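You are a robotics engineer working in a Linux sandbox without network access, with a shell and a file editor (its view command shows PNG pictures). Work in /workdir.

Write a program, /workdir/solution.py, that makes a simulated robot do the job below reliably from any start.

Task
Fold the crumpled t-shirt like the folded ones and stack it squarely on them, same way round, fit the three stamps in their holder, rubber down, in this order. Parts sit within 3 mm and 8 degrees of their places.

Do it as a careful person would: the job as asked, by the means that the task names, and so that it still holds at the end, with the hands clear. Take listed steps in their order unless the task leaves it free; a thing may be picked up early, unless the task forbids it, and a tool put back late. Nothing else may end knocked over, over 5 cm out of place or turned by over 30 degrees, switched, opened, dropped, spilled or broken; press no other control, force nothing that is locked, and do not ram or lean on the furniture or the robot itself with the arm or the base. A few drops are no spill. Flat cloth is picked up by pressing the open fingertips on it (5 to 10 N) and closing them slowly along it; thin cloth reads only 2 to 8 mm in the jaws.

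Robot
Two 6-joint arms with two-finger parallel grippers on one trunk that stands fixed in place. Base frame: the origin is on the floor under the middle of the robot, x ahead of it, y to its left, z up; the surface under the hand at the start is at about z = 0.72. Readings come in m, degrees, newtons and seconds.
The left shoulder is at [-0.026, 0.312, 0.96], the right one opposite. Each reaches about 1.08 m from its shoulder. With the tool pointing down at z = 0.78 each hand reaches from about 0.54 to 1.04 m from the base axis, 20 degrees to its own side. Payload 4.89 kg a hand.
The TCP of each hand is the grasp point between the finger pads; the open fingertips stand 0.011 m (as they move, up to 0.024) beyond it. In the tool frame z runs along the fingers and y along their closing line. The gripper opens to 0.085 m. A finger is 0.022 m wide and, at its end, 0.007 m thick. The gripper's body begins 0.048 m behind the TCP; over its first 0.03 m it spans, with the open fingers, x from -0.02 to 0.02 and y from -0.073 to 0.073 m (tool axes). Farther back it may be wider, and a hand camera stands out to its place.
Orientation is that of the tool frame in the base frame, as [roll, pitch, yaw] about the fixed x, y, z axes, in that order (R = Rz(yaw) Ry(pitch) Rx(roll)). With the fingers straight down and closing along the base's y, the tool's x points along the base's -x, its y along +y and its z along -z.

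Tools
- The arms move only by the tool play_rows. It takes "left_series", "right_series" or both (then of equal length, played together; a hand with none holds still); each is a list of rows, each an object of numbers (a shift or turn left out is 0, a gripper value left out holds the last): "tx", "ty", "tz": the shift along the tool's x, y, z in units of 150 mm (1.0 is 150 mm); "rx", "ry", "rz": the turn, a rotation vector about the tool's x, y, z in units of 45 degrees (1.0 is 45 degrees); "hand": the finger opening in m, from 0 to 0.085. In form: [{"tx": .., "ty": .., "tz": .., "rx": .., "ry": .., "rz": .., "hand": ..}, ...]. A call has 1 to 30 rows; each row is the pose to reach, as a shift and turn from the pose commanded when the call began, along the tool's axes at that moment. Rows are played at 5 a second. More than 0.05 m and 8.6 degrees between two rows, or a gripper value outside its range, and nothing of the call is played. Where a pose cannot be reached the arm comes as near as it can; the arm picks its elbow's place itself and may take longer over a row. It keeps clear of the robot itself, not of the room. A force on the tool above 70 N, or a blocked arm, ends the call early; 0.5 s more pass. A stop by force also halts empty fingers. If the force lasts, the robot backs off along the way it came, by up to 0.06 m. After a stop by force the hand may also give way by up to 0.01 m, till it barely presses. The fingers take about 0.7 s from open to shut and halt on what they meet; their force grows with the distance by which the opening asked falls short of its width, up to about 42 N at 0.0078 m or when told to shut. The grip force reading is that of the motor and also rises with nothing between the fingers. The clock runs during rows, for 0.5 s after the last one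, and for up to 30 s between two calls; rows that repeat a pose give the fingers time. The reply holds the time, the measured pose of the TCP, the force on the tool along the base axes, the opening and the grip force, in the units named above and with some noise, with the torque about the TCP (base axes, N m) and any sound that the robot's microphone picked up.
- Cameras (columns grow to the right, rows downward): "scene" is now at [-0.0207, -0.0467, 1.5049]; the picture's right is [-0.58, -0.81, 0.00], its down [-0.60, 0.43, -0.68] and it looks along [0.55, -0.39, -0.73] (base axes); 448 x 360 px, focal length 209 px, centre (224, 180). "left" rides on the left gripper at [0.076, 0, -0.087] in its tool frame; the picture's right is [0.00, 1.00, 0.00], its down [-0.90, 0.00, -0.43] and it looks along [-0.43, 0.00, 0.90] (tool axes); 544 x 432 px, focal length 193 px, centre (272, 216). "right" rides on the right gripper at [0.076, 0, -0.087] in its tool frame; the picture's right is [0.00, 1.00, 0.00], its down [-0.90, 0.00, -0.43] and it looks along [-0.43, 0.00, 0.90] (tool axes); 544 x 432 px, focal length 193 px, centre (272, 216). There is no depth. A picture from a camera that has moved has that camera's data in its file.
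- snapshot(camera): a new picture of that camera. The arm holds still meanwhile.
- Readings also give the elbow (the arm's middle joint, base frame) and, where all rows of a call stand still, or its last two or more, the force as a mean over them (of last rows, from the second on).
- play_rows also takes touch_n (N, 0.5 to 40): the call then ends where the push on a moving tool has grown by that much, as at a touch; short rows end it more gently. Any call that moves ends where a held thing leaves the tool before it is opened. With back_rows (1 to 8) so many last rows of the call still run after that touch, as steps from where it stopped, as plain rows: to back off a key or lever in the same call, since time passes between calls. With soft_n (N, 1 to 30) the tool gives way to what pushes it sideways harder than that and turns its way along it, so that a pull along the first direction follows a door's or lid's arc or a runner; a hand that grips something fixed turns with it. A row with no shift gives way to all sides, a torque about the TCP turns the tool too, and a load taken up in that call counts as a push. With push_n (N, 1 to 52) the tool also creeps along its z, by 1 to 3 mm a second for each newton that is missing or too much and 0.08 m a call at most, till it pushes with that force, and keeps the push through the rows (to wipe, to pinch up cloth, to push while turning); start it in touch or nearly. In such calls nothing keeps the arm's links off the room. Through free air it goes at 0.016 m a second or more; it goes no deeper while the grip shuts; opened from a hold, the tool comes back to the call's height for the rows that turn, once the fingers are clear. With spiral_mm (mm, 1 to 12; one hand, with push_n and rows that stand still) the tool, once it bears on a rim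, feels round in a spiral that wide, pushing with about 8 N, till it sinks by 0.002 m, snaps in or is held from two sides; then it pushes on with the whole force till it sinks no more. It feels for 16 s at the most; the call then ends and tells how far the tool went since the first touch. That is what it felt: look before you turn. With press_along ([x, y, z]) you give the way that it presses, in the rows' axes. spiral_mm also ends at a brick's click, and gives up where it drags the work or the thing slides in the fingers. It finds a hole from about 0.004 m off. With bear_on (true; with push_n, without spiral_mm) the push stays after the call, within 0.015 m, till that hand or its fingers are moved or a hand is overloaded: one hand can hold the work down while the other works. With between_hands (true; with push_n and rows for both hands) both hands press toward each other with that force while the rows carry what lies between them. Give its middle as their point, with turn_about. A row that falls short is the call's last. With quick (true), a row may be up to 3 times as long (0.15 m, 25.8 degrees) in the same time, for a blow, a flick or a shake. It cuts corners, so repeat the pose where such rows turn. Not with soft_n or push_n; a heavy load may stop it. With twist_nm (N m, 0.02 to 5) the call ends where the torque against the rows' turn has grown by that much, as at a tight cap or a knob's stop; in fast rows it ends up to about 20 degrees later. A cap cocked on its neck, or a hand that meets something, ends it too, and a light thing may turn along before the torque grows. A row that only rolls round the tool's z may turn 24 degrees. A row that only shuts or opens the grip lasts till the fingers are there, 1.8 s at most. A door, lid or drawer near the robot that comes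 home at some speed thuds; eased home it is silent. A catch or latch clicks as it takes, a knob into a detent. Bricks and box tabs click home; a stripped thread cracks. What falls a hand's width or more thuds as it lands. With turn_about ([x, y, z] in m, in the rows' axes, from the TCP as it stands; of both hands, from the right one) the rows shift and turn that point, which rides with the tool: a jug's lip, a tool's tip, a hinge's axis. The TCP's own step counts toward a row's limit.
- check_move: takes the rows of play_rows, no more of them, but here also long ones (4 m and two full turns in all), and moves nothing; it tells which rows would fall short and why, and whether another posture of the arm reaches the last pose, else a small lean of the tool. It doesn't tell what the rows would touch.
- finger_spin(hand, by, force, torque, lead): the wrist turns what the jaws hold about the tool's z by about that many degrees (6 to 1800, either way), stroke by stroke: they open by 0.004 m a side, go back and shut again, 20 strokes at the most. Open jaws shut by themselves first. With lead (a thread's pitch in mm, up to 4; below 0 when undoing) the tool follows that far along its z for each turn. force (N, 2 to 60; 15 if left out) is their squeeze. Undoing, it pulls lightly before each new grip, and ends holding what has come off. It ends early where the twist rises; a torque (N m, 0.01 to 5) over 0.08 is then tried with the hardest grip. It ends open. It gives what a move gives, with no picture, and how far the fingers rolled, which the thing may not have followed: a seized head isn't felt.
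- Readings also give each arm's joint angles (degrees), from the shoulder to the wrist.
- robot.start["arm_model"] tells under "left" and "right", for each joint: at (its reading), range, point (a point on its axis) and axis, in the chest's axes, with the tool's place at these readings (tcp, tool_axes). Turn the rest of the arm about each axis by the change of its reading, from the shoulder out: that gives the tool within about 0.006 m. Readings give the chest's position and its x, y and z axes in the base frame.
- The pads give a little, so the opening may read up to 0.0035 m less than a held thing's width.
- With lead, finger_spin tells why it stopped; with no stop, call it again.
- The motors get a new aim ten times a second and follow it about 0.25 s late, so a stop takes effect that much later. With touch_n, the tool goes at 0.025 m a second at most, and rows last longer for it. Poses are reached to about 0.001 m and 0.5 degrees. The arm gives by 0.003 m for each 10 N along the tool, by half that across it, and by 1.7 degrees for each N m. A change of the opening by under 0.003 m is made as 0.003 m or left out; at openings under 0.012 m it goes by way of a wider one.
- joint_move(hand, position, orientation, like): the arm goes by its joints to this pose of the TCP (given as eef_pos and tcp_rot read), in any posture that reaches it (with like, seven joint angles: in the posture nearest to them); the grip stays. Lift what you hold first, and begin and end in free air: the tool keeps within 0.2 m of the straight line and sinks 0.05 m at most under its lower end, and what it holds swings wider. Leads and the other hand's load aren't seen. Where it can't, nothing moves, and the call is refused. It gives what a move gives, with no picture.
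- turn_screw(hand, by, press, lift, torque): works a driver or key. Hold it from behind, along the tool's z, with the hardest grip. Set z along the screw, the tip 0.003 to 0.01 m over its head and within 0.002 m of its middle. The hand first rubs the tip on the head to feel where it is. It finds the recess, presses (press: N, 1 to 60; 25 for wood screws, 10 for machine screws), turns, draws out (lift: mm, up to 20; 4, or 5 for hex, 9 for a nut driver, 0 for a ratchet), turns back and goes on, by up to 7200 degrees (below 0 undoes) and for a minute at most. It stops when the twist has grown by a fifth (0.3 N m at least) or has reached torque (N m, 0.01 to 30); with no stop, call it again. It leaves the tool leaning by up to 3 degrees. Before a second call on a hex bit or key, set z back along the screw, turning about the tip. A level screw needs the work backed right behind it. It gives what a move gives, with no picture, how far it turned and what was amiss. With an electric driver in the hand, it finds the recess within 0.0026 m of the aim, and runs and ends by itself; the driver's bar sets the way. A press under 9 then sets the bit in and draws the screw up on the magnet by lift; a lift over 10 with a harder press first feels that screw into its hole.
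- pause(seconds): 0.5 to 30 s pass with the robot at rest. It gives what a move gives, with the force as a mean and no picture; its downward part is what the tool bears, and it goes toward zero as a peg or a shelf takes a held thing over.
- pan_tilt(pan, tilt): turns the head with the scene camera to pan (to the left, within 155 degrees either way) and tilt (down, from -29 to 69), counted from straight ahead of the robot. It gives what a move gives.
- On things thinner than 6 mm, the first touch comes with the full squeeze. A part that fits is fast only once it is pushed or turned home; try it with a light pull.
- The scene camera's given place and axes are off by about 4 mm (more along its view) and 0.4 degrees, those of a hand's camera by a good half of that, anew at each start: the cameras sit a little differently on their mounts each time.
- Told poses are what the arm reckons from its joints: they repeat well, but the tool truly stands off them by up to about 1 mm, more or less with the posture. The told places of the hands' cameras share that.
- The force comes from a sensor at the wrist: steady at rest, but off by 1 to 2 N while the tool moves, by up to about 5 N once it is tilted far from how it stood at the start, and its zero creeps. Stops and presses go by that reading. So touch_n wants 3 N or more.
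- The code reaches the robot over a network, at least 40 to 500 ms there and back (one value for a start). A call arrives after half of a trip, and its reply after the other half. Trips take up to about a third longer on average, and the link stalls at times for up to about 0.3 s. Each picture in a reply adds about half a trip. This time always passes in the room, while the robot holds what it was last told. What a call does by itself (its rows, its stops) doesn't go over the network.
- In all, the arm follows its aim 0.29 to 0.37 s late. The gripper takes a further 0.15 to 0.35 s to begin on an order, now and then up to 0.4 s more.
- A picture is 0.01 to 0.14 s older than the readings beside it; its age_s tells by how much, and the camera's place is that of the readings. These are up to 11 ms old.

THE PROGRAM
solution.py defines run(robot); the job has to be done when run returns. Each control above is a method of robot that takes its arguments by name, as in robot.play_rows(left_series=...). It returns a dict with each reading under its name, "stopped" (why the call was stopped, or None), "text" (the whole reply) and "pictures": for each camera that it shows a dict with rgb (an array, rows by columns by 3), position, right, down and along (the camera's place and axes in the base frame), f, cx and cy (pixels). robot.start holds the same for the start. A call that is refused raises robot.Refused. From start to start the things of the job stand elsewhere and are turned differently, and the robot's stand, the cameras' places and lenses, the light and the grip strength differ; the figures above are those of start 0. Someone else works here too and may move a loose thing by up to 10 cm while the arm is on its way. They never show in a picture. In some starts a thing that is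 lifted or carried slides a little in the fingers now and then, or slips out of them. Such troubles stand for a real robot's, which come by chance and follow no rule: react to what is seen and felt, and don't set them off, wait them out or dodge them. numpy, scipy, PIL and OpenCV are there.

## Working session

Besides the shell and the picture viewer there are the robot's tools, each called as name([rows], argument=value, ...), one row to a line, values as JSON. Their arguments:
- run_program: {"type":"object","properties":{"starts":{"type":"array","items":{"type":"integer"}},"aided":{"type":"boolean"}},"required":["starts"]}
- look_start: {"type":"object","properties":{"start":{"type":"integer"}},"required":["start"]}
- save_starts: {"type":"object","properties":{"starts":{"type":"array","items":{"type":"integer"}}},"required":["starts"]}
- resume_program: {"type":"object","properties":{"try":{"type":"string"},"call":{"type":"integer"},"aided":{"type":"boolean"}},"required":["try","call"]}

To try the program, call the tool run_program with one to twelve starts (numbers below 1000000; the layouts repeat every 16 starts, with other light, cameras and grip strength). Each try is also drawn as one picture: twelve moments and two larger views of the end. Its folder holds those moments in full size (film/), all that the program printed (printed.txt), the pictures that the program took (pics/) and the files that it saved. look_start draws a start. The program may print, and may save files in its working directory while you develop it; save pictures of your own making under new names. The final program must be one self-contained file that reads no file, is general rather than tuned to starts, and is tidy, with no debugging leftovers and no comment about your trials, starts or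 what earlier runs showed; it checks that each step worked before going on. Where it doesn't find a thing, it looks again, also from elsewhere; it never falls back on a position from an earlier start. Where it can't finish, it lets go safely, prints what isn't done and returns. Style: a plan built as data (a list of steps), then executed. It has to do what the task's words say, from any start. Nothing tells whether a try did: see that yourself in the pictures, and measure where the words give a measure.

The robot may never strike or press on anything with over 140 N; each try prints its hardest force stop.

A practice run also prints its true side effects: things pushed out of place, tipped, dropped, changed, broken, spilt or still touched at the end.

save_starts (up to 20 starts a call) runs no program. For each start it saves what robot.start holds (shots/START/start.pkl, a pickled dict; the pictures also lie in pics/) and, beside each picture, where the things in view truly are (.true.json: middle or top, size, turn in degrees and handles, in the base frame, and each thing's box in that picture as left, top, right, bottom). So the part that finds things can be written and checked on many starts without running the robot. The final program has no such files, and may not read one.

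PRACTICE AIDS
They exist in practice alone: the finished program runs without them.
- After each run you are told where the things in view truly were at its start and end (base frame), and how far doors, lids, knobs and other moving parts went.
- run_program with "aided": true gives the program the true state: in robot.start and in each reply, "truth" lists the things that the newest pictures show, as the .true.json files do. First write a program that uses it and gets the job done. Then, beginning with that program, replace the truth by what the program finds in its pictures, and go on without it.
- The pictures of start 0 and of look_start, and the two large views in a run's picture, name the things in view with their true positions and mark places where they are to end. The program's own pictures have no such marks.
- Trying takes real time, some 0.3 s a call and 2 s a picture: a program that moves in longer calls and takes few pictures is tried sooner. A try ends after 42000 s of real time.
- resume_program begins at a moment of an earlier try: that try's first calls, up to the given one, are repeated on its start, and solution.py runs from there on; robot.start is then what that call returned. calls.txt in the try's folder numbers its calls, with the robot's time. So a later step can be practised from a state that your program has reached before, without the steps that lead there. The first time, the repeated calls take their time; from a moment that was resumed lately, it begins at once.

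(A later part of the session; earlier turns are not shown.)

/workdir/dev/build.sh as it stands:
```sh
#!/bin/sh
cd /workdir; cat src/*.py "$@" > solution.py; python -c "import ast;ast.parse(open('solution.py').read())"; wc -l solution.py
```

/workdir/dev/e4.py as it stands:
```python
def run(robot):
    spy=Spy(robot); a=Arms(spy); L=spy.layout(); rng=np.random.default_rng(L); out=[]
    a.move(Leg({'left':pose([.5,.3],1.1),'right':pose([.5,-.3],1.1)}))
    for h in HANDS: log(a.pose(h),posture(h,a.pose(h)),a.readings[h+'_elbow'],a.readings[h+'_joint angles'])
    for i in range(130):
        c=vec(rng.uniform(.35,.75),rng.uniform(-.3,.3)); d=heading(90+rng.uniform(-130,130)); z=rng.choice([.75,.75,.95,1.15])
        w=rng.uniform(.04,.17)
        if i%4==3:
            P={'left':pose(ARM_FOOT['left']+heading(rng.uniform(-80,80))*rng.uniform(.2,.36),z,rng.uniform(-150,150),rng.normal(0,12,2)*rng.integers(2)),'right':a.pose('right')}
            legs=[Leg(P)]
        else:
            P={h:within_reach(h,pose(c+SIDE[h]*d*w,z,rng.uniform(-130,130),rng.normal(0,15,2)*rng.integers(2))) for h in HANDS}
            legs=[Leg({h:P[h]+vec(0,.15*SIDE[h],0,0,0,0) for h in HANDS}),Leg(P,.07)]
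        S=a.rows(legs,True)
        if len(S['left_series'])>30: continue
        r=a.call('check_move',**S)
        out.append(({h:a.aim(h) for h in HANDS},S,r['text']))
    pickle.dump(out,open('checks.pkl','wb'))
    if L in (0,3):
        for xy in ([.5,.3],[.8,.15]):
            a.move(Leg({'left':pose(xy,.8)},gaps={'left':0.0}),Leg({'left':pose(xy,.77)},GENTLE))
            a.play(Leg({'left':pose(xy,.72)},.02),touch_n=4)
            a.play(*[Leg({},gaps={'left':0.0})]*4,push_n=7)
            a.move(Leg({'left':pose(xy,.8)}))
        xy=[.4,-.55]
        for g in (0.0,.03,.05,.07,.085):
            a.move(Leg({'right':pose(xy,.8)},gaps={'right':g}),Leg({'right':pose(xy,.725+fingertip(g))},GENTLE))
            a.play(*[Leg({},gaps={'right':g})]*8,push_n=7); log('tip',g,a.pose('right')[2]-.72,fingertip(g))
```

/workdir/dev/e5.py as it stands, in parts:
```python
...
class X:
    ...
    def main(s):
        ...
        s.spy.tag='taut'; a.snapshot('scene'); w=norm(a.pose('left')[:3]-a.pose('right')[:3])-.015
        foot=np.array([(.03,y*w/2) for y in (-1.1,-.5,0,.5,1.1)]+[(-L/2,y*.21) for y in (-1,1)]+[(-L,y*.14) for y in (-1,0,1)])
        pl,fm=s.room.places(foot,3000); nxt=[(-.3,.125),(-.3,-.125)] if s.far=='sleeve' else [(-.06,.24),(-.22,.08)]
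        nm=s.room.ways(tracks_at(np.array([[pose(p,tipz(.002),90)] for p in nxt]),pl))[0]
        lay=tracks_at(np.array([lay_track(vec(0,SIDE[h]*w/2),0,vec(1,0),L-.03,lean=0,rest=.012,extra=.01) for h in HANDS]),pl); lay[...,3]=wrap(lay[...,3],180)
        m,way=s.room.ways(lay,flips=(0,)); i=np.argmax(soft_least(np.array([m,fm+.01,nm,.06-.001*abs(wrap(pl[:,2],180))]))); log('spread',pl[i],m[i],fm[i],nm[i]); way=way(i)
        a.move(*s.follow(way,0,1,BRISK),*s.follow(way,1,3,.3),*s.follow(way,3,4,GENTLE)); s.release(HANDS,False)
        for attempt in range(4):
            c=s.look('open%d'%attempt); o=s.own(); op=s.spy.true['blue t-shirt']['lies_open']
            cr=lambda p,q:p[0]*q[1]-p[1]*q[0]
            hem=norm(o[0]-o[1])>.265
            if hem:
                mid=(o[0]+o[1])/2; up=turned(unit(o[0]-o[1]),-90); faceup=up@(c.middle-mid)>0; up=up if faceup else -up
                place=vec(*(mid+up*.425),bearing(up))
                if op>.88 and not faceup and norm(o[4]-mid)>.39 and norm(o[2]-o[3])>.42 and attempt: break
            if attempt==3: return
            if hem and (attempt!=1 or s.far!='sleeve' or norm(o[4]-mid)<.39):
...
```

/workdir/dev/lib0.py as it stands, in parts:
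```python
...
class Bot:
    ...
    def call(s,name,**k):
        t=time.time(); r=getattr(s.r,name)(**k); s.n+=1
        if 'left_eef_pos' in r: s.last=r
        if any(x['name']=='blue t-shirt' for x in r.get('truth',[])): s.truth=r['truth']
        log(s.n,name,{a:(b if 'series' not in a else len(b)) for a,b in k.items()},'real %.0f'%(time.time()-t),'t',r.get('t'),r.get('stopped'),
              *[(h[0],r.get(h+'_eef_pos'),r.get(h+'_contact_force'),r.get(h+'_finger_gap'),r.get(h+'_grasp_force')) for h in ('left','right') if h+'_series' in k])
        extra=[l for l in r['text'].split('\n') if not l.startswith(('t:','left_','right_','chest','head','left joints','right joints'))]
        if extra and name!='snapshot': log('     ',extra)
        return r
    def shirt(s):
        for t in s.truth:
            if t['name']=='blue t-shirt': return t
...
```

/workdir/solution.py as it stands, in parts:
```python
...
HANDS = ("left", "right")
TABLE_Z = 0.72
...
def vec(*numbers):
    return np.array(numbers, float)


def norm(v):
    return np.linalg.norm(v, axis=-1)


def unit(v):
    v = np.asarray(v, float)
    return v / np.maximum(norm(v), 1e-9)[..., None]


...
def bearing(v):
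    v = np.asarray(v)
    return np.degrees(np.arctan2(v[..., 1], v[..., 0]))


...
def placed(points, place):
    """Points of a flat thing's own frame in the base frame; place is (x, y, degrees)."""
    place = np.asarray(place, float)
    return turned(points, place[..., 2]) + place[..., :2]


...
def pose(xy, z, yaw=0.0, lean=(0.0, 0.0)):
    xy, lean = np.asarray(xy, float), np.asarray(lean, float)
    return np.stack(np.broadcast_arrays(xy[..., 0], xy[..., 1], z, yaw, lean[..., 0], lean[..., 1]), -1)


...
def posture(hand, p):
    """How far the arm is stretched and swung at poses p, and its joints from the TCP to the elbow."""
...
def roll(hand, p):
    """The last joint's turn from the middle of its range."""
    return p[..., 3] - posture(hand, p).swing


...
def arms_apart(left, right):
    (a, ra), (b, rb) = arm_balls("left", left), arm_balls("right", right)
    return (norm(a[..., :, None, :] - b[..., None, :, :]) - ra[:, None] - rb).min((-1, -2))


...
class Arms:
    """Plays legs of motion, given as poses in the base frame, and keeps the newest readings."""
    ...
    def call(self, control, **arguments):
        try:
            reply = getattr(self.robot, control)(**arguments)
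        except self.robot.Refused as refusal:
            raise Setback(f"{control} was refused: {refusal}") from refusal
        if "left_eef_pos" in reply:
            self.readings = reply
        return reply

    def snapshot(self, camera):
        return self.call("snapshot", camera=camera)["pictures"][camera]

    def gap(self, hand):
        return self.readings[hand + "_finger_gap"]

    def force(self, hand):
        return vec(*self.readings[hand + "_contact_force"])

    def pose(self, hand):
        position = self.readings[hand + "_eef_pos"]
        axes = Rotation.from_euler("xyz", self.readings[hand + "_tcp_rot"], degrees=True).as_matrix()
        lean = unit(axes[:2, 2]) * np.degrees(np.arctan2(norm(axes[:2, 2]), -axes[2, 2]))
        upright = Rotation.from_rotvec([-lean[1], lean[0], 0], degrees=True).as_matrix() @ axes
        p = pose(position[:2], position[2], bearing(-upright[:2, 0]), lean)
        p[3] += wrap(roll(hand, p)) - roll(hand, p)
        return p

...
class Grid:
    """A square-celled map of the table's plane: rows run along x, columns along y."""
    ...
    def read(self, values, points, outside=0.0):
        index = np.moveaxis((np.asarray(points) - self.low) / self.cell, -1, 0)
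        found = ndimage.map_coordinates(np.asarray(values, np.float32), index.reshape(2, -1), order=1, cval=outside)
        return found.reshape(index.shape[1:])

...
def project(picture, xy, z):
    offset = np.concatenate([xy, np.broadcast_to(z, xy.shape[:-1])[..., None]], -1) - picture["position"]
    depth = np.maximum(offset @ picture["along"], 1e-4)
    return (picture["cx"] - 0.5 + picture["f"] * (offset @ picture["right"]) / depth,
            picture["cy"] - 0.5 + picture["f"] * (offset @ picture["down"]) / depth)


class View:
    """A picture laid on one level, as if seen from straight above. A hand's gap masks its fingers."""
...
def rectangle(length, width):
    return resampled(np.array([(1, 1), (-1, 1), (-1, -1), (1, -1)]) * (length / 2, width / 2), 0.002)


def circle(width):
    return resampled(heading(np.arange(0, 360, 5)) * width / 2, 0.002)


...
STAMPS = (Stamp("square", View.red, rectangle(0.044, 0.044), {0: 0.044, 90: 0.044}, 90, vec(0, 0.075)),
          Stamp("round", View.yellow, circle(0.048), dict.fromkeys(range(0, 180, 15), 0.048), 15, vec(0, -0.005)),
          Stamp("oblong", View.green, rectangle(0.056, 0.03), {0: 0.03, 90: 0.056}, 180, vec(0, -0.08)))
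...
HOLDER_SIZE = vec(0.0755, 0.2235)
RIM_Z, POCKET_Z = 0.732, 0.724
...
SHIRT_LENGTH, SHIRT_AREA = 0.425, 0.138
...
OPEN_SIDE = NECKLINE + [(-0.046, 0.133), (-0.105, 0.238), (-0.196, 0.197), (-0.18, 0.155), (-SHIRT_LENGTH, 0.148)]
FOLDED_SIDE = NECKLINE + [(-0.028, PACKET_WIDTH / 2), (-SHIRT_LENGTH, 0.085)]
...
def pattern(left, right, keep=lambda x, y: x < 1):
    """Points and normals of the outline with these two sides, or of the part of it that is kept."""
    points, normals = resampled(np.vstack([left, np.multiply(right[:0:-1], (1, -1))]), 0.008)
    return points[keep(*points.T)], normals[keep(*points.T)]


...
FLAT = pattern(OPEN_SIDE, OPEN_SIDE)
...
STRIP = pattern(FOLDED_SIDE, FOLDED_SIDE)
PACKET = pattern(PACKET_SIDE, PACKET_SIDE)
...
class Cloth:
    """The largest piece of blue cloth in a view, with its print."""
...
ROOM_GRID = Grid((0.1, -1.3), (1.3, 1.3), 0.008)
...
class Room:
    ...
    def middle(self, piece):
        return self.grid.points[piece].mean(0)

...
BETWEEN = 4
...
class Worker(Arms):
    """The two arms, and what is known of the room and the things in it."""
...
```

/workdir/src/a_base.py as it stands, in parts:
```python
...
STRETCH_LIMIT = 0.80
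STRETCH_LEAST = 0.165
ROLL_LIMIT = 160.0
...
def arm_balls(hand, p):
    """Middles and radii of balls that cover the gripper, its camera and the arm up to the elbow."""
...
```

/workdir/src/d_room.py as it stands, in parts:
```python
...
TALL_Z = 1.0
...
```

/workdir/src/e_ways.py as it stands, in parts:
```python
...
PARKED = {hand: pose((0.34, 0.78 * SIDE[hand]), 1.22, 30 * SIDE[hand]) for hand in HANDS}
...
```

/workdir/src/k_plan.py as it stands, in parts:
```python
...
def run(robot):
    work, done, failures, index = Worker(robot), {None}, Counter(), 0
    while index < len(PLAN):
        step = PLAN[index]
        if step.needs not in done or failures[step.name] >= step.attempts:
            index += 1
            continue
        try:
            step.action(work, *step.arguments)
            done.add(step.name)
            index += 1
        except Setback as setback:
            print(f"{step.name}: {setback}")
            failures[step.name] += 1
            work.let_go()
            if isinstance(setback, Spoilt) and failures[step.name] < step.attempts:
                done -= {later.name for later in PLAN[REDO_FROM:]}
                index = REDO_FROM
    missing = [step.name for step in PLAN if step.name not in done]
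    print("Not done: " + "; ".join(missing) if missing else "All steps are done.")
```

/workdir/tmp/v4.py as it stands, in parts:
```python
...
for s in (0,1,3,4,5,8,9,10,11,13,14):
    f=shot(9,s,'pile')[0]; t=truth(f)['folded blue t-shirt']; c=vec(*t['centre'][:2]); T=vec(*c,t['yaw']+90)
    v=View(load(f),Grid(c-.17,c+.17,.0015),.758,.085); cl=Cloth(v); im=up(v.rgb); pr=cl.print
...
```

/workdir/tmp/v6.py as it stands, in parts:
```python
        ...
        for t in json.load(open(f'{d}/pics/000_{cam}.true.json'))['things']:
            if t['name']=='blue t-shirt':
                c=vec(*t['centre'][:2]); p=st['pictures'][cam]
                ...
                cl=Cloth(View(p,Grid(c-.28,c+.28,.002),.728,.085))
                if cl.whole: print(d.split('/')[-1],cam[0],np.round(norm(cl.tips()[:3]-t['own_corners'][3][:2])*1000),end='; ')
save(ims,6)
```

```bash
cd /workdir; cat > dev/dbg.py <<'E'

# ---- dev harness
import time, json, traceback, inspect
LOG=open('log.txt','w')
np.set_printoptions(precision=3,suppress=True,linewidth=200)
def log(*a,**k): print(*a,file=LOG,flush=True)
HEAPS={0:(.462,-.886),1:(.362,-.058),2:(.385,-.039),3:(.429,-.774),4:(.363,-.822),5:(.376,-.895),6:(.852,-.318),7:(.39,-.868),8:(.392,-.117),9:(.364,-.062),10:(.344,-.027),11:(.424,-.176),12:(.462,-.009),13:(.355,-.019),14:(.41,-.075),15:(.326,-.047)}
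SKIP={'f','call','snapshot','view','play','move','travel','run','run0','<module>','<listcomp>','<genexpr>','<lambda>','where','w'}
def where(n=2):
    f=inspect.currentframe().f_back; out=[]
    while f and len(out)<n and f.f_code.co_name not in('run0','run'):
        if f.f_code.co_name not in SKIP: out.append(f.f_code.co_name)
        f=f.f_back
    return '-'.join(out[::-1])
class Spy:
    def __init__(s,robot):
        s.r=robot; s.start=robot.start; s.Refused=robot.Refused; s.n=0; s.true={}; s.note(s.start); s.last=s.start
    def note(s,r):
        for t in r.get('truth',[]):
            if t['name']=='folded blue t-shirt' and t['centre'][2]<.74: continue
            s.true[t['name']]=t
    def layout(s):
        c=s.true['blue t-shirt']['centre'][:2]; return min(HEAPS,key=lambda k:norm(vec(*HEAPS[k])-c))
    def __getattr__(s,name):
        def f(**k):
            t=time.time()
            try: r=getattr(s.r,name)(**k)
            except s.Refused as e: log('REFUSED',name,e); raise
            s.n+=1; s.note(r)
            if 'left_eef_pos' in r: s.last=r
            if name=='check_move': return r
            if name=='snapshot':
                sh=s.true.get('blue t-shirt'); tag=where()
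                log(s.n,'snap',k['camera'],tag,*([sh.get('lies_open'),sh.get('top_z')] if sh else []))
                p=dict(r['pictures'][k['camera']]); fn='s%03d_%s_%s'%(s.n,k['camera'],tag)
                cv2.imwrite(fn+'.png',p.pop('rgb')[:,:,::-1]); p={a:np.array(b).tolist() for a,b in p.items()}
                if sh and 'own_corners' in sh: p['own']=sh['own_corners']+[sh['neck']]
                p['gap']=s.last.get(k['camera']+'_finger_gap',0); p['joints']=[s.last[h+'_eef_pos']+s.last[h+'_tcp_rot'] for h in HANDS]; json.dump(s.true,open('true%03d.json'%s.n,'w'))
                json.dump(p,open(fn+'.json','w')); return r
            log(s.n,where(1),*['%s=%s'%(a.replace('_series','')[:5],b if 'series' not in a else len(b)) for a,b in k.items() if a!='quick'],'real %.0f'%(time.time()-t),'t',r.get('t'),(r.get('stopped') or '')[:110],
              *['%s %s F%s g%s/%s'%(h[0],r.get(h+'_eef_pos'),r.get(h+'_contact_force'),r.get(h+'_finger_gap'),r.get(h+'_grasp_force')) for h in HANDS if h+'_series' in k])
            extra=[l for l in r['text'].split('\n') if l and not l.startswith(('t:','left_','right_','chest','head','left joints','right joints','stopped in'))]
            if extra: log('     ',extra)
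            return r
        return f
def traced(fn,show):
    def w(*a,**k):
        t=time.process_time(); r=fn(*a,**k); log('  #',where(1),fn.__name__,show(r,*a),'cpu %.1f'%(time.process_time()-t)); return r
    return w
best_way=traced(best_way,lambda r,*a:'%.3f %s'%(r.margin,{h:(p[0,:4].round(2).tolist(),p[-1].round(2).tolist()) for h,p in r.poses.items()}))
Cloth.find=traced(Cloth.find,lambda r,c,sh,*a:'%s %.2f %s area %.2f print %s'%([k for k,v in globals().items() if v is sh],r.share,r.place,c.area/SHIRT_AREA,bool(c.print)))
Cloth.packet=traced(Cloth.packet,lambda r,c:r and '%.2f %s area %.4f'%(r.share,r.place,c.area))
Worker.check_cloth_unmoved=traced(Worker.check_cloth_unmoved,lambda r,w,h:vec(*w.unmoved)*1e4)
agreed_place=traced(agreed_place,lambda r,p,s:'%s from %s'%(r.round(4).tolist(),np.round(p,4).tolist()))
places_to_fold=traced(places_to_fold,lambda r,*a:'%s %s'%(r[0][0],r[1][[0,20,-1]]))
run0=run; print0=print
def print(*a,**k):
    if 'file' not in k: log('PRINT',*a)
    print0(*a,**k)
def setup(spy): pass
def run(robot):
    global SPY
    SPY=Spy(robot)
    try: setup(SPY); run0(SPY)
    except Exception: log(traceback.format_exc()); print0('CRASH')
E
cat > dev/mock.py <<'E'
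# kinematic mock with a scripted shirt. usage: mock.py layout
import sys,pickle,json,os,glob
L=int(sys.argv[1]); os.makedirs(f'/workdir/tmp/mock{L}',exist_ok=True); os.chdir(f'/workdir/tmp/mock{L}')
exec(compile(open('/workdir/solution.py').read(),'/workdir/solution.py','exec'))
def load(f):
    p={k:np.array(v) if isinstance(v,list) else v for k,v in json.load(open(f[:-4]+'.json')).items()}; p['rgb']=cv2.imread(f)[:,:,::-1].copy(); return p
SV=sorted(glob.glob(f'/workdir/runs/009_start{L}/s*sv*.png')); VIEWS=[View(load(f),ROOM_GRID,TABLE_Z,None if 'scene' in f else .085) for f in SV]
Room0=Room; ROOM=Room0(VIEWS); Room=lambda v:ROOM
T={}
for f in glob.glob(f'/workdir/shots/{L}/pics/*.true.json'):
    for t in json.load(open(f))['things']:
        if not(t['name'].startswith('folded') and t['centre'][2]<.74): T[t['name']]=t
for f in glob.glob(f'/workdir/runs/009_start{L}/true*.json'): T.update(json.load(open(f)))
t=T.get('folded blue t-shirt') if L!=6 else dict(centre=[.35,.2],yaw=-45); PC=vec(*t['centre'][:2],t['yaw']+90); PILE=vec(*placed(vec(.107,0),PC),PC[2])
HOLD=vec(*ROOM.middle(ROOM.holders[0]),PC[2]); ST={s.name:vec(*T[s.name+' stamp']['centre'][:2],T[s.name+' stamp']['yaw']+90) if s.name+' stamp' in T else vec(*placed(vec(-.1,s.pocket[1]),HOLD),20) for s in STAMPS}
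hp=load(glob.glob('/workdir/runs/007_start2/s*heap*.png')[0]); c=vec(*HEAPS[2]); HEAP=Cloth(View(hp,Grid(c-.2,c+.2,.002),.728,.085)).outline-c
o=T['blue t-shirt']; full=lambda a,b:pattern(a,b)[0]
SH=dict(poly=HEAP,place=vec(*HEAPS[L],bearing(vec(*o['own_corners'][3][:2])-HEAPS[L])-bearing(hp['own'][3,:2]-c)),pr=None,n=0)
class Mock:
    class Refused(Exception): pass
    def __init__(s):
        s.start=pickle.load(open(f'/workdir/shots/{L}/start.pkl','rb')); s.st=dict(s.start); s.st['text']=''; s.st['t']=0; s.start['truth']=list(T.values()); s.held=None
    def pan_tilt(s,**k): return dict(s.st)
    def snapshot(s,camera):
        if camera=='scene': return dict(pictures=s.start['pictures'],text='')
        R=Rotation.from_euler('xyz',s.st[camera+'_tcp_rot'],degrees=True).as_matrix()
        p=dict(position=s.st[camera+'_eef_pos']+R@[.076,0,-.087],right=R@[0,1,0],down=R@[-.9025,0,-.4307],along=R@[-.4307,0,.9025],f=192.7,cx=272,cy=216)
        im=np.full((432,544,3),(200,186,156),np.uint8)
        def fill(q,z,col): cv2.fillPoly(im,[(np.stack(project(p,q,z),-1).clip(-2000,2000)*16).round().astype('i4')],col,cv2.LINE_AA,4)
        def pr(pl,z):
            for y,r,col in ((.049,.02,(220,70,70)),(0,.024,(240,240,230)),(-.049,.014,(50,130,90))): fill(placed(circle(2*r)[0]+(0,y),pl),z,col)
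        B=(105,146,158); fill(placed(PACKET[0],PILE),.758,B); pr(vec(*placed(vec(-.138,0),PILE),PILE[2]),.758)
        z=SH.get('z',.728); fill(placed(SH['poly'],SH['place']),z,B)
        if SH['pr'] is not None: pr(vec(*placed(vec(*SH['pr'][:2]),SH['place']),SH['place'][2]+SH['pr'][2]),z)
        fill(placed(rectangle(*HOLDER_SIZE)[0],HOLD),RIM_Z,(230,140,68))
        for st in STAMPS: fill(placed(st.shape[0]+st.pocket,HOLD),RIM_Z,(190,116,56))
        for st,col in zip(STAMPS,((220,80,70),(230,205,70),(70,130,95))): fill(placed(st.shape[0],ST[st.name]),.752,(205,160,100)); fill(placed(circle(.014)[0],ST[st.name]),.752,col)
        p['rgb']=im; return dict(pictures={camera:p},text='')
    def play_rows(s,**k):
        a=Arms(s); a.readings=s.st; R0={h:Rotation.from_euler('xyz',s.st[h+'_tcp_rot'],degrees=True) for h in HANDS}; p0={h:vec(*s.st[h+'_eef_pos']) for h in HANDS}
        hs=[h for h in HANDS if h+'_series' in k]; n=len(k[hs[0]+'_series']); assert n<=30; s.st['t']=round(s.st['t']+n*.2+1,1); w=where(1)
        for i in range(n):
            for h in hs:
                v=np.array([[0]*6]+[list(r.values())[:6] for r in k[h+'_series']]); d=v[i+1]-v[i]; q=3 if k.get('quick') else 1
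                assert (Rotation.from_rotvec(v[i,3:]*45,degrees=True).inv()*Rotation.from_rotvec(v[i+1,3:]*45,degrees=True)).magnitude()<.15*q and norm(d[:3])*.15<=.05*q,(d,q)
                s.st[h+'_eef_pos']=(p0[h]+R0[h].apply(v[i+1,:3]*.15*(.2 if w=='pull_taut' else .6 if 'touch_n' in k and w!='grip_stamp' else 1))).round(4).tolist(); s.st[h+'_tcp_rot']=(R0[h]*Rotation.from_rotvec(v[i+1,3:]*45,degrees=True)).as_euler('xyz',degrees=True).tolist()
                if 'hand' in k[h+'_series'][i]: s.st[h+'_finger_gap']=max(.004,k[h+'_series'][i]['hand']+.009*(w=='grip_stamp'))
                p=a.pose(h); st=posture(h,p).stretch
                if st>.815 or st<.16 or abs(roll(h,p))>168: log('WARN',h,i,p,st,roll(h,p))
            ap=arms_apart(a.pose('left'),a.pose('right'))
            if ap<-.015: log('WARN apart',i,ap)
        return dict(s.st)
rel0=Worker.release
def release(w,*a):
    who=where(4); P=w.way.poses; E=np.array([p[-1] for p in P.values()]); S=np.array([p[-1-3*BETWEEN] for p in P.values()]); d=unit((E-S).mean(0)[:2]); m=E[:,:2].mean(0); ang=bearing(d)
    if 'draw_out' in who: SH.update(poly=np.array([(.02,.01),(-.15,.07),(-.47,.08),(-.46,-.08),(-.15,-.04),(.02,-.01)]),place=vec(*m,ang),pr=(-.23,.01,90),z=.728)
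    elif 'by_ends' in who: SH.update(poly=np.vstack([[(-.105,0)],OPEN_SIDE[5:],np.multiply(OPEN_SIDE[:4:-1],(1,-1))]),place=vec(*(m+.11*d),ang),pr=(-.14,0,0))
    elif 'by_edge' in who: SH.update(poly=FLAT[0],place=vec(*(m-.395*d),ang+180),pr=None)
    elif 'fold_side' in who: SH['n']+=1; SH.update(poly=full(FOLDED_SIDE,OPEN_SIDE) if SH['n']==1 else STRIP[0])
    elif 'fold_across' in who: SH.update(poly=PACKET[0],place=vec(*placed(vec(-.44,0),SH['place']),SH['place'][2]+180),pr=(-.15,0,0))
    elif 'carry_to' in who: SH.update(place=PILE,z=.777)
    rel0(w,*a)
Worker.release=release
t=time.time(); run(Mock()); print0('time',time.time()-t)
E
dev/build.sh dev/dbg.py; python dev/mock.py 1; grep -E '#|WARN|PRINT|Error|File|line' tmp/mock1/log.txt | cut -c1-250 | head -70
```

```text
1578 solution.py
fit the square stamp: the fingers do not hold the square stamp squarely
fit the square stamp: the fingers do not hold the square stamp squarely
fit the square stamp: the fingers do not hold the square stamp squarely
fit the square stamp: the fingers do not hold the square stamp squarely
fit the square stamp: the fingers do not hold the square stamp squarely
fit the square stamp: the fingers do not hold the square stamp squarely
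fit the round stamp: the fingers do not hold the round stamp squarely
fit the round stamp: the fingers do not hold the round stamp squarely
fit the round stamp: the fingers do not hold the round stamp squarely
fit the round stamp: the fingers do not hold the round stamp squarely
fit the round stamp: the fingers do not hold the round stamp squarely
fit the round stamp: the fingers do not hold the round stamp squarely
fit the oblong stamp: the fingers do not hold the oblong stamp squarely
fit the oblong stamp: the fingers do not hold the oblong stamp squarely
fit the oblong stamp: the fingers do not hold the oblong stamp squarely
fit the oblong stamp: the fingers do not hold the oblong stamp squarely
fit the oblong stamp: the fingers do not hold the oblong stamp squarely
fit the oblong stamp: the fingers do not hold the oblong stamp squarely
Not done: fit the square stamp; fit the round stamp; fit the oblong stamp
time 16.873440980911255
  # find_pile packet None cpu 0.0
  # find_pile packet 1.00 [0.44  0.605 1.41 ] area 0.0369 cpu 0.0
  # survey places_to_fold [ 0.639  0.272 50.   ] [ 0.022  0.014 -0.014] cpu 1.7
  # by_edge find ['HEM'] 0.51 [   0.02    -0.04  -172.275] area 0.21 print False cpu 0.4
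  # by_edge find ['SHOULDERS'] 0.72 [   0.335   -0.128 -114.747] area 0.21 print False cpu 0.3
  # by_tip find ['CUFF'] 1.00 [ 0.504 -0.111 29.103] area 0.21 print False cpu 0.1
  # draw_out best_way 0.083 {'right': ([0.31, 0.01, 0.75, 22.37], [0.39, 0.26, 0.76, 0.0, -0.0, -20.0])} cpu 0.1
  # pinch check_cloth_unmoved [0. 0.] cpu 0.0
  # by_edge find ['HEM'] 0.78 [   0.027   -0.101 -172.938] area 0.39 print True cpu 0.4
  # by_edge find ['SHOULDERS'] 0.78 [  0.306   0.112 170.201] area 0.39 print True cpu 0.3
  # by_ends best_way 0.052 {'left': ([0.38, 0.25, 0.75, 2.54], [0.73, 0.18, 0.76, -40.0, -0.0, 0.0]), 'right': ([0.32, -0.18, 0.75, -25.7], [0.47, -0.13, 0.76, -40.0, 0.0, 0.0])} cpu 0.3
  # pinch check_cloth_unmoved [0. 0.] cpu 0.0
  # by_edge find ['HEM'] 1.00 [  0.688  -0.046 -39.987] area 0.79 print True cpu 0.4
  # by_edge best_way 0.040 {'left': ([0.46, 0.3, 0.75, -129.99], [0.52, 0.34, 0.75, -50.0, -22.98, -19.28]), 'right': ([0.3, 0.11, 0.75, 50.01], [0.67, 0.15, 0.76, 130.0, -8.31, -5.69])} cpu 0.2
  # pinch check_cloth_unmoved [0. 0.] cpu 0.0
  # lies_ready find ['BODY'] 1.00 [   0.292   -0.008 -140.079] area 1.00 print False cpu 0.9
  # shirt_as find ['BODY'] 1.00 [   0.292   -0.008 -140.079] area 1.00 print False cpu 0.3
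  # shirt_as find ['HALF_OPEN'] 0.66 [   0.303   -0.019 -147.904] area 1.00 print False cpu 0.3
  # fold_over best_way 0.023 {'right': ([0.52, -0.08, 0.75, 39.92], [0.37, 0.09, 0.76, 39.92, 19.25, -23.01]), 'left': ([0.68, 0.16, 0.75, 39.92], [0.64, 0.22, 0.76, 39.92, 19.25, -23.01])} cpu 0.0
  # pinch check_cloth_unmoved [0. 0.] cpu 0.0
  # shirt_as find ['BODY'] 0.72 [   0.295   -0.011 -138.822] area 0.77 print False cpu 0.2
  # shirt_as find ['HALF_OPEN'] 1.00 [   0.294   -0.008 -139.947] area 0.77 print False cpu 0.3
  # shirt_as find ['HALF_OPEN'] 1.00 [   0.294   -0.008 -139.94 ] area 0.77 print False cpu 0.3
  # shirt_as find ['STRIP'] 0.74 [   0.302   -0.014 -129.604] area 0.77 print False cpu 0.3
  # fold_over best_way 0.056 {'right': ([0.26, 0.23, 0.75, 40.06], [0.4, 0.05, 0.76, 40.06, -19.31, 22.96]), 'left': ([0.53, 0.35, 0.75, 40.06], [0.58, 0.29, 0.76, 40.06, -19.31, 22.96])} cpu 0.0
  # pinch check_cloth_unmoved [0. 0.] cpu 0.0
  # shirt_as find ['HALF_OPEN'] 0.85 [   0.286   -0.004 -150.261] area 0.53 print False cpu 0.3
  # shirt_as find ['STRIP'] 1.00 [   0.292   -0.008 -139.983] area 0.53 print False cpu 0.3
  # is_packet packet None cpu 0.0
  # shirt_as find ['STRIP'] 1.00 [   0.292   -0.008 -139.983] area 0.53 print False cpu 0.3
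  # fold_over best_way 0.027 {'right': ([0.37, -0.03, 0.75, 130.02], [0.64, 0.19, 0.77, 130.02, -13.04, -0.21]), 'left': ([0.28, 0.07, 0.75, -49.98], [0.56, 0.31, 0.77, -49.98, -19.12, -23.89])} cpu 0.0
  # pinch check_cloth_unmoved [0. 0.] cpu 0.0
  # is_packet packet 1.00 [ 0.629  0.275 40.15 ] area 0.0369 cpu 0.0
  # is_packet packet 1.00 [ 0.629  0.275 40.15 ] area 0.0369 cpu 0.0
  # find_pile packet 1.00 [0.44  0.606 1.33 ] area 0.0368 cpu 0.0
  # carry_to_pile packet 1.00 [ 0.629  0.275 40.15 ] area 0.0369 cpu 0.0
  # carry_to_pile best_way -0.007 {'left': ([0.55, 0.28, 0.75, -49.85], [0.4, 0.67, 0.8, -88.67, -24.85, -6.58]), 'right': ([0.63, 0.19, 0.75, 130.15], [0.4, 0.53, 0.79, 91.33, -9.79, 47.72])} cpu 0.0
  # carry_to_pile best_way 0.029 {'left': ([0.59, 0.24, 0.75, 130.15], [0.41, 0.6, 0.8, 91.33, -24.99, -0.58])} cpu 0.0
  # pinch check_cloth_unmoved [5.31 0.  ] cpu 0.0
  # is_packet packet 1.00 [0.44  0.605 0.974] area 0.0369 cpu 0.0
  # stack_shirt packet 1.00 [0.44  0.605 0.974] area 0.0369 cpu 0.0
  # find_holder agreed_place [0.6096, 0.6092, 0.9677] from [[0.6095, 0.6092, 0.9654], [0.6097, 0.6092, 0.97]] cpu 0.0
  # find_stamp agreed_place [0.479, 0.431, -3.7725] from [[0.479, 0.431, -3.7815], [0.479, 0.431, -3.7636]] cpu 0.0
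  # way_to_pocket best_way 0.135 {'left': ([0.48, 0.43, 0.76, 86.23], [0.61, 0.68, 0.76, 90.97, 0.0, 0.0])} cpu 0.0
PRINT fit the square stamp: the fingers do not hold the square stamp squarely
  # find_stamp agreed_place [0.479, 0.431, -3.7725] from [[0.479, 0.431, -3.7815], [0.479, 0.431, -3.7636]] cpu 0.0
  # way_to_pocket best_way 0.135 {'left': ([0.48, 0.43, 0.76, 86.23], [0.61, 0.68, 0.76, 90.97, 0.0, 0.0])} cpu 0.0
PRINT fit the square stamp: the fingers do not hold the square stamp squarely
  # find_stamp agreed_place [0.479, 0.431, -3.7725] from [[0.479, 0.431, -3.7815], [0.479, 0.431, -3.7636]] cpu 0.0
  # way_to_pocket best_way 0.135 {'left': ([0.48, 0.43, 0.76, 86.23], [0.61, 0.68, 0.76, 90.97, 0.0, 0.0])} cpu 0.0
PRINT fit the square stamp: the fingers do not hold the square stamp squarely
  # find_stamp agreed_place [0.479, 0.431, -3.7725] from [[0.479, 0.431, -3.7815], [0.479, 0.431, -3.7636]] cpu 0.0
  # way_to_pocket best_way 0.135 {'left': ([0.48, 0.43, 0.76, 86.23], [0.61, 0.68, 0.76, 90.97, 0.0, 0.0])} cpu 0.0
PRINT fit the square stamp: the fingers do not hold the square stamp squarely
  # find_stamp agreed_place [0.479, 0.431, -3.7725] from [[0.479, 0.431, -3.7815], [0.479, 0.431, -3.7636]] cpu 0.0
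  # way_to_pocket best_way 0.135 {'left': ([0.48, 0.43, 0.76, 86.23], [0.61, 0.68, 0.76, 90.97, 0.0, 0.0])} cpu 0.0
PRINT fit the square stamp: the fingers do not hold the square stamp squarely
  # find_stamp agreed_place [0.479, 0.431, -3.7725] from [[0.479, 0.431, -3.7815], [0.479, 0.431, -3.7636]] cpu 0.0
  # way_to_pocket best_way 0.135 {'left': ([0.48, 0.43, 0.76, 86.23], [0.61, 0.68, 0.76, 90.97, 0.0, 0.0])} cpu 0.0
PRINT fit the square stamp: the fingers do not hold the square stamp squarely
  # find_stamp agreed_place [0.515, 0.659, -0.0091] from [[0.515, 0.6591, -0.017], [0.515, 0.659, -0.0011]] cpu 0.0
  # way_to_pocket best_way 0.113 {'left': ([0.52, 0.66, 0.76, -15.01], [0.61, 0.6, 0.76, -14.03, 0.0, 0.0])} cpu 0.1
PRINT fit the round stamp: the fingers do not hold the round stamp squarely
  # find_stamp agreed_place [0.515, 0.659, -0.0091] from [[0.515, 0.6591, -0.017], [0.515, 0.659, -0.0011]] cpu 0.0
  # way_to_pocket best_way 0.113 {'left': ([0.52, 0.66, 0.76, -15.01], [0.61, 0.6, 0.76, -14.03, 0.0, 0.0])} cpu 0.1
PRINT fit the round stamp: the fingers do not hold the round stamp squarely
  # find_stamp agreed_place [0.515, 0.659, -0.0091] from [[0.515, 0.6591, -0.017], [0.515, 0.659, -0.0011]] cpu 0.0
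  # way_to_pocket best_way 0.113 {'left': ([0.52, 0.66, 0.76, -15.01], [0.61, 0.6, 0.76, -14.03, 0.0, 0.0])} cpu 0.1
PRINT fit the round stamp: the fingers do not hold the round stamp squarely
  # find_stamp agreed_place [0.515, 0.659, -0.0091] from [[0.515, 0.6591, -0.017], [0.515, 0.659, -0.0011]] cpu 0.0
```

```bash
cd /workdir; sed -i "s/SKIP={'f',/SKIP={'play_rows','f',/" dev/dbg.py; dev/build.sh dev/dbg.py; cat > dev/mockall.sh <<'E'
cd /workdir; printf '%s\n' ${@:-0 1 3 4 5 6 8 9 10 11 13 14} | xargs -P2 -I{} sh -c 'python dev/mock.py {} > tmp/mock{}.out 2>&1'
for L in ${@:-0 1 3 4 5 6 8 9 10 11 13 14}; do echo "== $L $(grep places_to tmp/mock$L/log.txt | cut -c26-80) $(grep best_way tmp/mock$L/log.txt | awk '{printf "%s:%s ",substr($2,1,5),$4*1000}') $(grep -c WARN tmp/mock$L/log.txt)W t=$(grep -o ' t [0-9.]*' tmp/mock$L/log.txt | tail -1)"; grep -E 'PRINT|Error' tmp/mock$L/log.txt | grep -v 'All steps' | uniq | head -4 | cut -c1-150; done
E
time sh dev/mockall.sh
```

```text
1578 solution.py
== 0  [   0.382    0.147 -140.   ] [ 0.016  0.012 -0.205] cp draw_:35 by_en:35 by_ed:34 fold_:93 fold_:84 fold_:31 carry:-80 carry:157 way_t:105 way_t:111 way_t:102  0W t= t 264.6
== 1  [ 0.639  0.272 50.   ] [ 0.022  0.014 -0.014] cpu 1.7 draw_:83 by_en:52 by_ed:40 fold_:23 fold_:56 fold_:27 carry:-7 carry:29 way_t:135 way_t:113 way_t:97  0W t= t 254.8
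== 3  [   0.393    0.104 -130.   ] [ 0.016  0.012 -0.205] cp draw_:33 by_en:49 by_ed:33 fold_:62 fold_:27 fold_:30 carry:-75 carry:153 way_t:118 way_t:91 way_t:97  0W t= t 262.2
== 4  [   0.393    0.152 -130.   ] [ 0.012  0.    -0.205] cp draw_:5 by_en:27 by_ed:34 fold_:91 fold_:91 fold_:28 carry:-106 carry:182 way_t:128 way_t:104 way_t:62  0W t= t 265.0
== 5  [   0.35     0.131 -140.   ] [ 0.016  0.011 -0.205] cp draw_:28 by_en:51 by_ed:27 fold_:88 fold_:87 fold_:27 carry:-70 carry:155 way_t:78 way_t:89 way_t:89  0W t= t 263.6
== 6  [  0.829  -0.097 -30.   ] [-0.001 -0.014 -0.06 ] cpu 2 draw_:30 by_en:35 by_ed:3 fold_:2 fold_:4 fold_:13 carry:-12 carry:-12 draw_:37 by_en:29 by_ed:3 fold_:2 fold_:13 carry:-12 carry:-11 draw_:37 by_en:29 by_ed:3 fold_:2 fold_:13 carry:-12 carry:-11 draw_:37 by_en:29 by_ed:3 fold_:2 fold_:14 carry:-14 carry:-11 way_t:58 way_t:103 way_t:95  16W t= t 536.2
PRINT stack the shirt on the pile: the folded shirt lies out of reach
PRINT Not done: stack the shirt on the pile
== 8  [ 0.687  0.224 50.   ] [ 0.02   0.01  -0.016] cpu 1.8 draw_:63 by_en:50 by_ed:26 fold_:105 fold_:54 fold_:29 carry:-87 carry:142 way_t:125 way_t:115 way_t:101  0W t= t 249.0
== 9  [ 0.623  0.32  50.   ] [ 0.008 -0.006 -0.04 ] cpu 1.6 draw_:80 by_en:39 by_ed:19 fold_:9 fold_:14 fold_:-2 carry:-88 carry:137 way_t:90 way_t:120 way_t:104  9W t= t 256.6
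== 10  [ 0.623  0.304 50.   ] [ 0.012 -0.004 -0.037] cpu 1.6 draw_:63 by_en:33 by_ed:4 fold_:23 fold_:31 fold_:-16 fold_:148 carry:-89 carry:-36 draw_:45 by_en:54 by_ed:4 fold_:23 fold_:-15 fold_:148 carry:-90 carry:-35 draw_:45 by_en:54 by_ed:4 fold_:23 fold_:-15 fold_:148 carry:-90 carry:-35 draw_:45 by_en:54 by_ed:4 fold_:23 fold_:-15 fold_:148 carry:-90 carry:-36  0W t= t 487.8
PRINT stack the shirt on the pile: the folded shirt lies out of reach
PRINT measure the holder: the holder is not in view
PRINT Not done: stack the shirt on the pile; measure the holder; fit the square stamp; fit the round stamp; fit the oblong stamp
== 11  [ 0.687  0.224 50.   ] [ 0.02   0.013 -0.012] cpu 1.8 draw_:107 by_en:62 by_ed:26 fold_:105 fold_:56 fold_:29 carry:-87 carry:142 way_t:123 way_t:112 way_t:103  0W t= t 249.8
== 13  [ 0.623  0.336 50.   ] [ 0.003 -0.008 -0.035] cpu 1.6 draw_:52 by_en:28 by_ed:13 fold_:9 fold_:18 fold_:-8 fold_:127 carry:-88 carry:134 way_t:95 way_t:115 way_t:95  9W t= t 252.0
== 14  [   0.265    0.082 -150.   ] [ 0.015  0.009 -0.018] cp draw_:71 by_en:27 by_en:41 by_ed:32 fold_:47 fold_:85 fold_:27 carry:1 way_t:117 way_t:113 way_t:96  0W t= t 284.0
real	1m44.058s
user	3m13.954s
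sys	0m2.232s
```

```bash
cd /workdir; python - <<'E'
s=open('dev/dbg.py').read()
s=s.replace('''best_way=traced(best_way,lambda r,*a:'%.3f %s'%(r.margin,''','''def why(room,poses):
    P={**PARKED,**poses}; T={'apart':arms_apart(P['left'],P['right'])+.012}
    for h,p in poses.items():
        st=posture(h,p).stretch; m,r=arm_balls(h,p); b=np.maximum(room.grid.read(room.tall_distance,m[...,:2],1.),0)
        T.update({h[0]+'far':STRETCH_LIMIT+.01-st,h[0]+'near':st-STRETCH_LEAST,h[0]+'roll':.002*(ROLL_LIMIT-abs(roll(h,p))),h[0]+'tall':(np.hypot(b,np.maximum(m[...,2]-TALL_Z,0))-r).min(-1)})
    return ','.join('%s@%.1f:%.0f'%(k,T[k].argmin()/BETWEEN,T[k].min()*1000) for k in sorted(T,key=lambda k:T[k].min())[:2])
best_way=traced(best_way,lambda r,room,*a:'%.3f %s %s'%(r.margin,why(room,r.poses),''')
open('dev/dbg.py','w').write(s)
E
dev/build.sh dev/dbg.py; sh dev/mockall.sh 0 6 9 10 >/dev/null; for L in 0 6 9 10; do echo == $L; grep -E 'best_way|WARN' tmp/mock$L/log.txt | head -10 | cut -c4-215| sed 's/best_way//; s/\.0,/,/g; s/0\.\([0-9]\)/.\1/g'; done
```

```text
1584 solution.py
== 0
 draw_out  .035 rfar@4.0:35,rtall@.0:135 {'right': ([.42, -.81, .75, 15.2], [.38, .53, .75, 30, 27.4, 34.86])} cpu .1
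 by_ends  .035 lnear@.0:35,rfar@5.0:59 {'left': ([.38, .52, .75, 32.97], [.74, .52, .76, 0, 0, -.0]), 'right': ([.54, .11, .75, 3.25], [.74, .11, .76, 0, 0, .0])} cpu .3
 by_edge  .034 rfar@1.0:34,lnear@.0:89 {'left': ([.45, .44, .75, -89.59], [.6, .49, .75, -50, -22.98, -19.28]), 'right': ([.45, .19, .75, 9.41], [.74, .28, .75, 130, 18.89, 23.7])} cpu 
 fold_over  .093 ltall@.0:93,apart@4.0:96 {'right': ([.59, .05, .75, 39.91], [.44, .23, .76, 39.91, 19.25, -23.01]), 'left': ([.76, .3, .75, 39.91], [.71, .36, .76, 39.91, 19.25, -23.01])} c
 fold_over  .084 rfar@.0:84,apart@.2:92 {'right': ([.33, .36, .75, 39.56], [.48, .19, .76, 39.56, -19.11, 23.13]), 'left': ([.6, .49, .75, 39.56], [.65, .42, .76, 39.56, -19.11, 23.13])} cp
 fold_over  .031 apart@.0:31,rfar@2.0:33 {'right': ([.45, .11, .75, 129.56], [.71, .32, .77, 129.56, 12.7, 3.55]), 'left': ([.36, .21, .75, -5.44], [.63, .44, .77, -5.44, -19.31, -23.73])
 carry_to_pile  -.080 rfar@.0:-80,apart@.0:-24 {'left': ([.62, .42, .75, -5.09], [.45, -.09, .8, -89.1, -24.9, -6.39]), 'right': ([.7, .33, .75, -5.09], [.45, -.21, .8, -89.1, -25.09, 5.6
 carry_to_pile  .157 lfar@5.0:157,lroll@.0:201 {'left': ([.66, .38, .75, -5.09], [.45, -.15, .8, -89.1, -25, -.39])} cpu .0
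 way_to_pocket  .105 rnear@.0:105,rtall@4.0:124 {'right': ([.44, -.35, .76, -8.98], [.66, -.08, .76, 1, 0, .0])} cpu .0
 way_to_pocket  .111 rtall@4.0:111,rfar@2.0:261 {'right': ([.57, -.09, .76, 14.98], [.66, -.16, .76, 16, 0, .0])} cpu .1
== 6
 draw_out  .030 rfar@1.0:30,rtall@5.0:175 {'right': ([.79, -.26, .75, 34.2], [.66, .13, .76, 30, 10, -17.32])} cpu .1
 by_ends  .035 rfar@1.8:35,rtall@4.0:55 {'left': ([.65, .12, .75, 29.23], [.64, .2, .76, 60, 0, -.0]), 'right': ([.81, -.29, .75, .93], [.98, -.01, .75, 60, 36.52, 16.32])} cpu .3
 by_edge  .003 ltall@5.0:3,rfar@4.0:25 {'left': ([.56, -.09, .75, -29.77], [.9, .1, .76, -90, 2.67, -12.57]), 'right': ([.78, -.22, .75, -29.77], [.9, -.16, .76, -90, -1.3, 8.74])} cpu 0.
 fold_over  .002 apart@.0:2,rfar@.0:26 {'left': ([.63, -.24, .75, .12], [.63, -.01, .76, .12, .06, -3.0]), 'right': ([.92, -.15, .75, .12], [.91, -.08, .76, .12, 18.62, -22.56])} cpu 
N apart 13 -.01746932483977224
N apart 14 -.021315581954453135
N apart 0 -.01996041003497854
N apart 1 -.017430172722331834
 fold_over  .004 ltall@.0:4,lfar@.0:5 {'right': ([.63, .17, .75, .03], [.63, -.06, .76, .03, -.01, 3.0]), 'left': ([.92, .09, .75, .03], [.91, .01, .76, .03, 27.04, 17.04])} cpu .0
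 fold_over  .013 ltall@4.0:13,apart@.0:30 {'right': ([.56, -.1, .75, 9.2], [.9, -.11, .77, 9.2, -1.88, 16.31]), 'left': ([.55, .03, .75, -89.8], [.9, .04, .77, -89.8, 1.96, -2.42])} cpu 0
== 9
 draw_out  .080 rfar@1.0:80,rtall@.0:140 {'right': ([.35, .02, .75, -2.97], [.37, .26, .76, 0, -0, -2.0])} cpu .1
 by_ends  .039 rnear@.0:39,lnear@.0:51 {'left': ([.37, .25, .75, 1.34], [.72, .18, .76, -50, -0, .0]), 'right': ([.31, -.18, .75, -25.69], [.41, -.08, .76, -50, 0, .0])} cpu .3
 by_edge  .019 ltall@3.8:19,apart@4.0:43 {'left': ([.48, .35, .75, 41.02], [.5, -.11, .75, -30, 15, 25.98]), 'right': ([.29, .19, .75, 41.02], [.28, .02, .75, -30, 15, 25.98])} cpu 0.
N apart 6 -.028334836901519195
N apart 7 -.015637746634679803
 fold_over  .009 lnear@.0:9,rtall@4.0:66 {'left': ([.35, .3, .75, -12.01], [.55, .18, .76, -12.01, -25.98, 15.0]), 'right': ([.28, .01, .75, 59.99], [.35, -.03, .76, 59.99, -25.98, 15.0])}
N left 1 [   .334    .306    .771 -12.01     2.598   -1.5  ] .15803703563043975 -125.97062741161848
N left 2 [   .334    .306    .753 -12.01     2.598   -1.5  ] .15366565071817567 -125.97062741161848
N left 3 [   .334    .306    .747 -12.01     2.598   -1.5  ] .15257904096304026 -125.97062741161848
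N left 0 [   .334    .306    .747 -12.01     2.598   -1.5  ] .15257904096304026 -125.97062741161848
== 10
 draw_out  .063 rfar@5.0:63,rtall@.0:115 {'right': ([.34, .06, .75, -9.17], [.43, .26, .76, -10, -3.47, -19.7])} cpu .1
 by_ends  .033 rtall@5.0:33,rnear@.0:34 {'left': ([.42, .25, .75, -6.19], [.7, .26, .76, -40, -0, .0]), 'right': ([.29, -.17, .75, 144.08], [.44, -.05, .76, 140, 0, .0])} cpu .3
 by_edge  .004 apart@4.0:4,ltall@3.8:25 {'left': ([.43, .38, .75, 5.03], [.43, -.15, .75, -40, 19.28, 22.98]), 'right': ([.27, .19, .75, 5.03], [.23, .01, .75, -40, 19.28, 22.98])} cpu 
 fold_over  .023 lnear@.0:23,ltall@4.0:55 {'left': ([.35, .27, .75, -13.07], [.53, .12, .76, -13.07, -22.96, 19.31]), 'right': ([.23, -.01, .75, 49.93], [.29, -.06, .76, 49.93, -22.96, 19.
 fold_over  .031 ltall@.0:31,rtall@.0:35 {'left': ([.66, 0, .75, -13.0], [.48, .15, .76, -130, 22.98, -19.28]), 'right': ([.41, -.16, .75, 5.0], [.35, -.11, .76, 50, 22.98, -19.28])}
 fold_over  -.016 rtall@.5:-16,apart@.0:29 {'left': ([.5, .24, .75, -4.23], [.27, -.04, .77, -4.23, 23.96, 19.03]), 'right': ([.61, .15, .75, 139.77], [.38, -.13, .77, 139.77, 14.79, 26.7
 fold_over  .148 ltall@2.2:148,lroll@.0:256 {'left': ([.56, .2, .75, -4.23], [.32, -.08, .77, -4.23, 19.38, 22.9])} cpu .0
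 carry_to_pile  -.089 apart@.5:-89,ltall@5.0:-11 {'left': ([.38, -.1, .75, -4.56], [.36, .72, .8, 9.74, -24.92, -6.32]), 'right': ([.29, -.03, .75, -4.56], [.35, .57, .79, 9.74, -8.1, 63
 carry_to_pile  -.036 rfar@5.0:-36,rroll@2.0:-2 {'right': ([.34, -.06, .75, 139.44], [.35, .63, .79, -89.26, -7.57, 62.3])} cpu .0
 draw_out  .045 lfar@2.0:45,ltall@5.0:114 {'left': ([.37, .08, .75, 1.45], [.44, .29, .76, -10, -3.47, -19.7])} cpu .1
```

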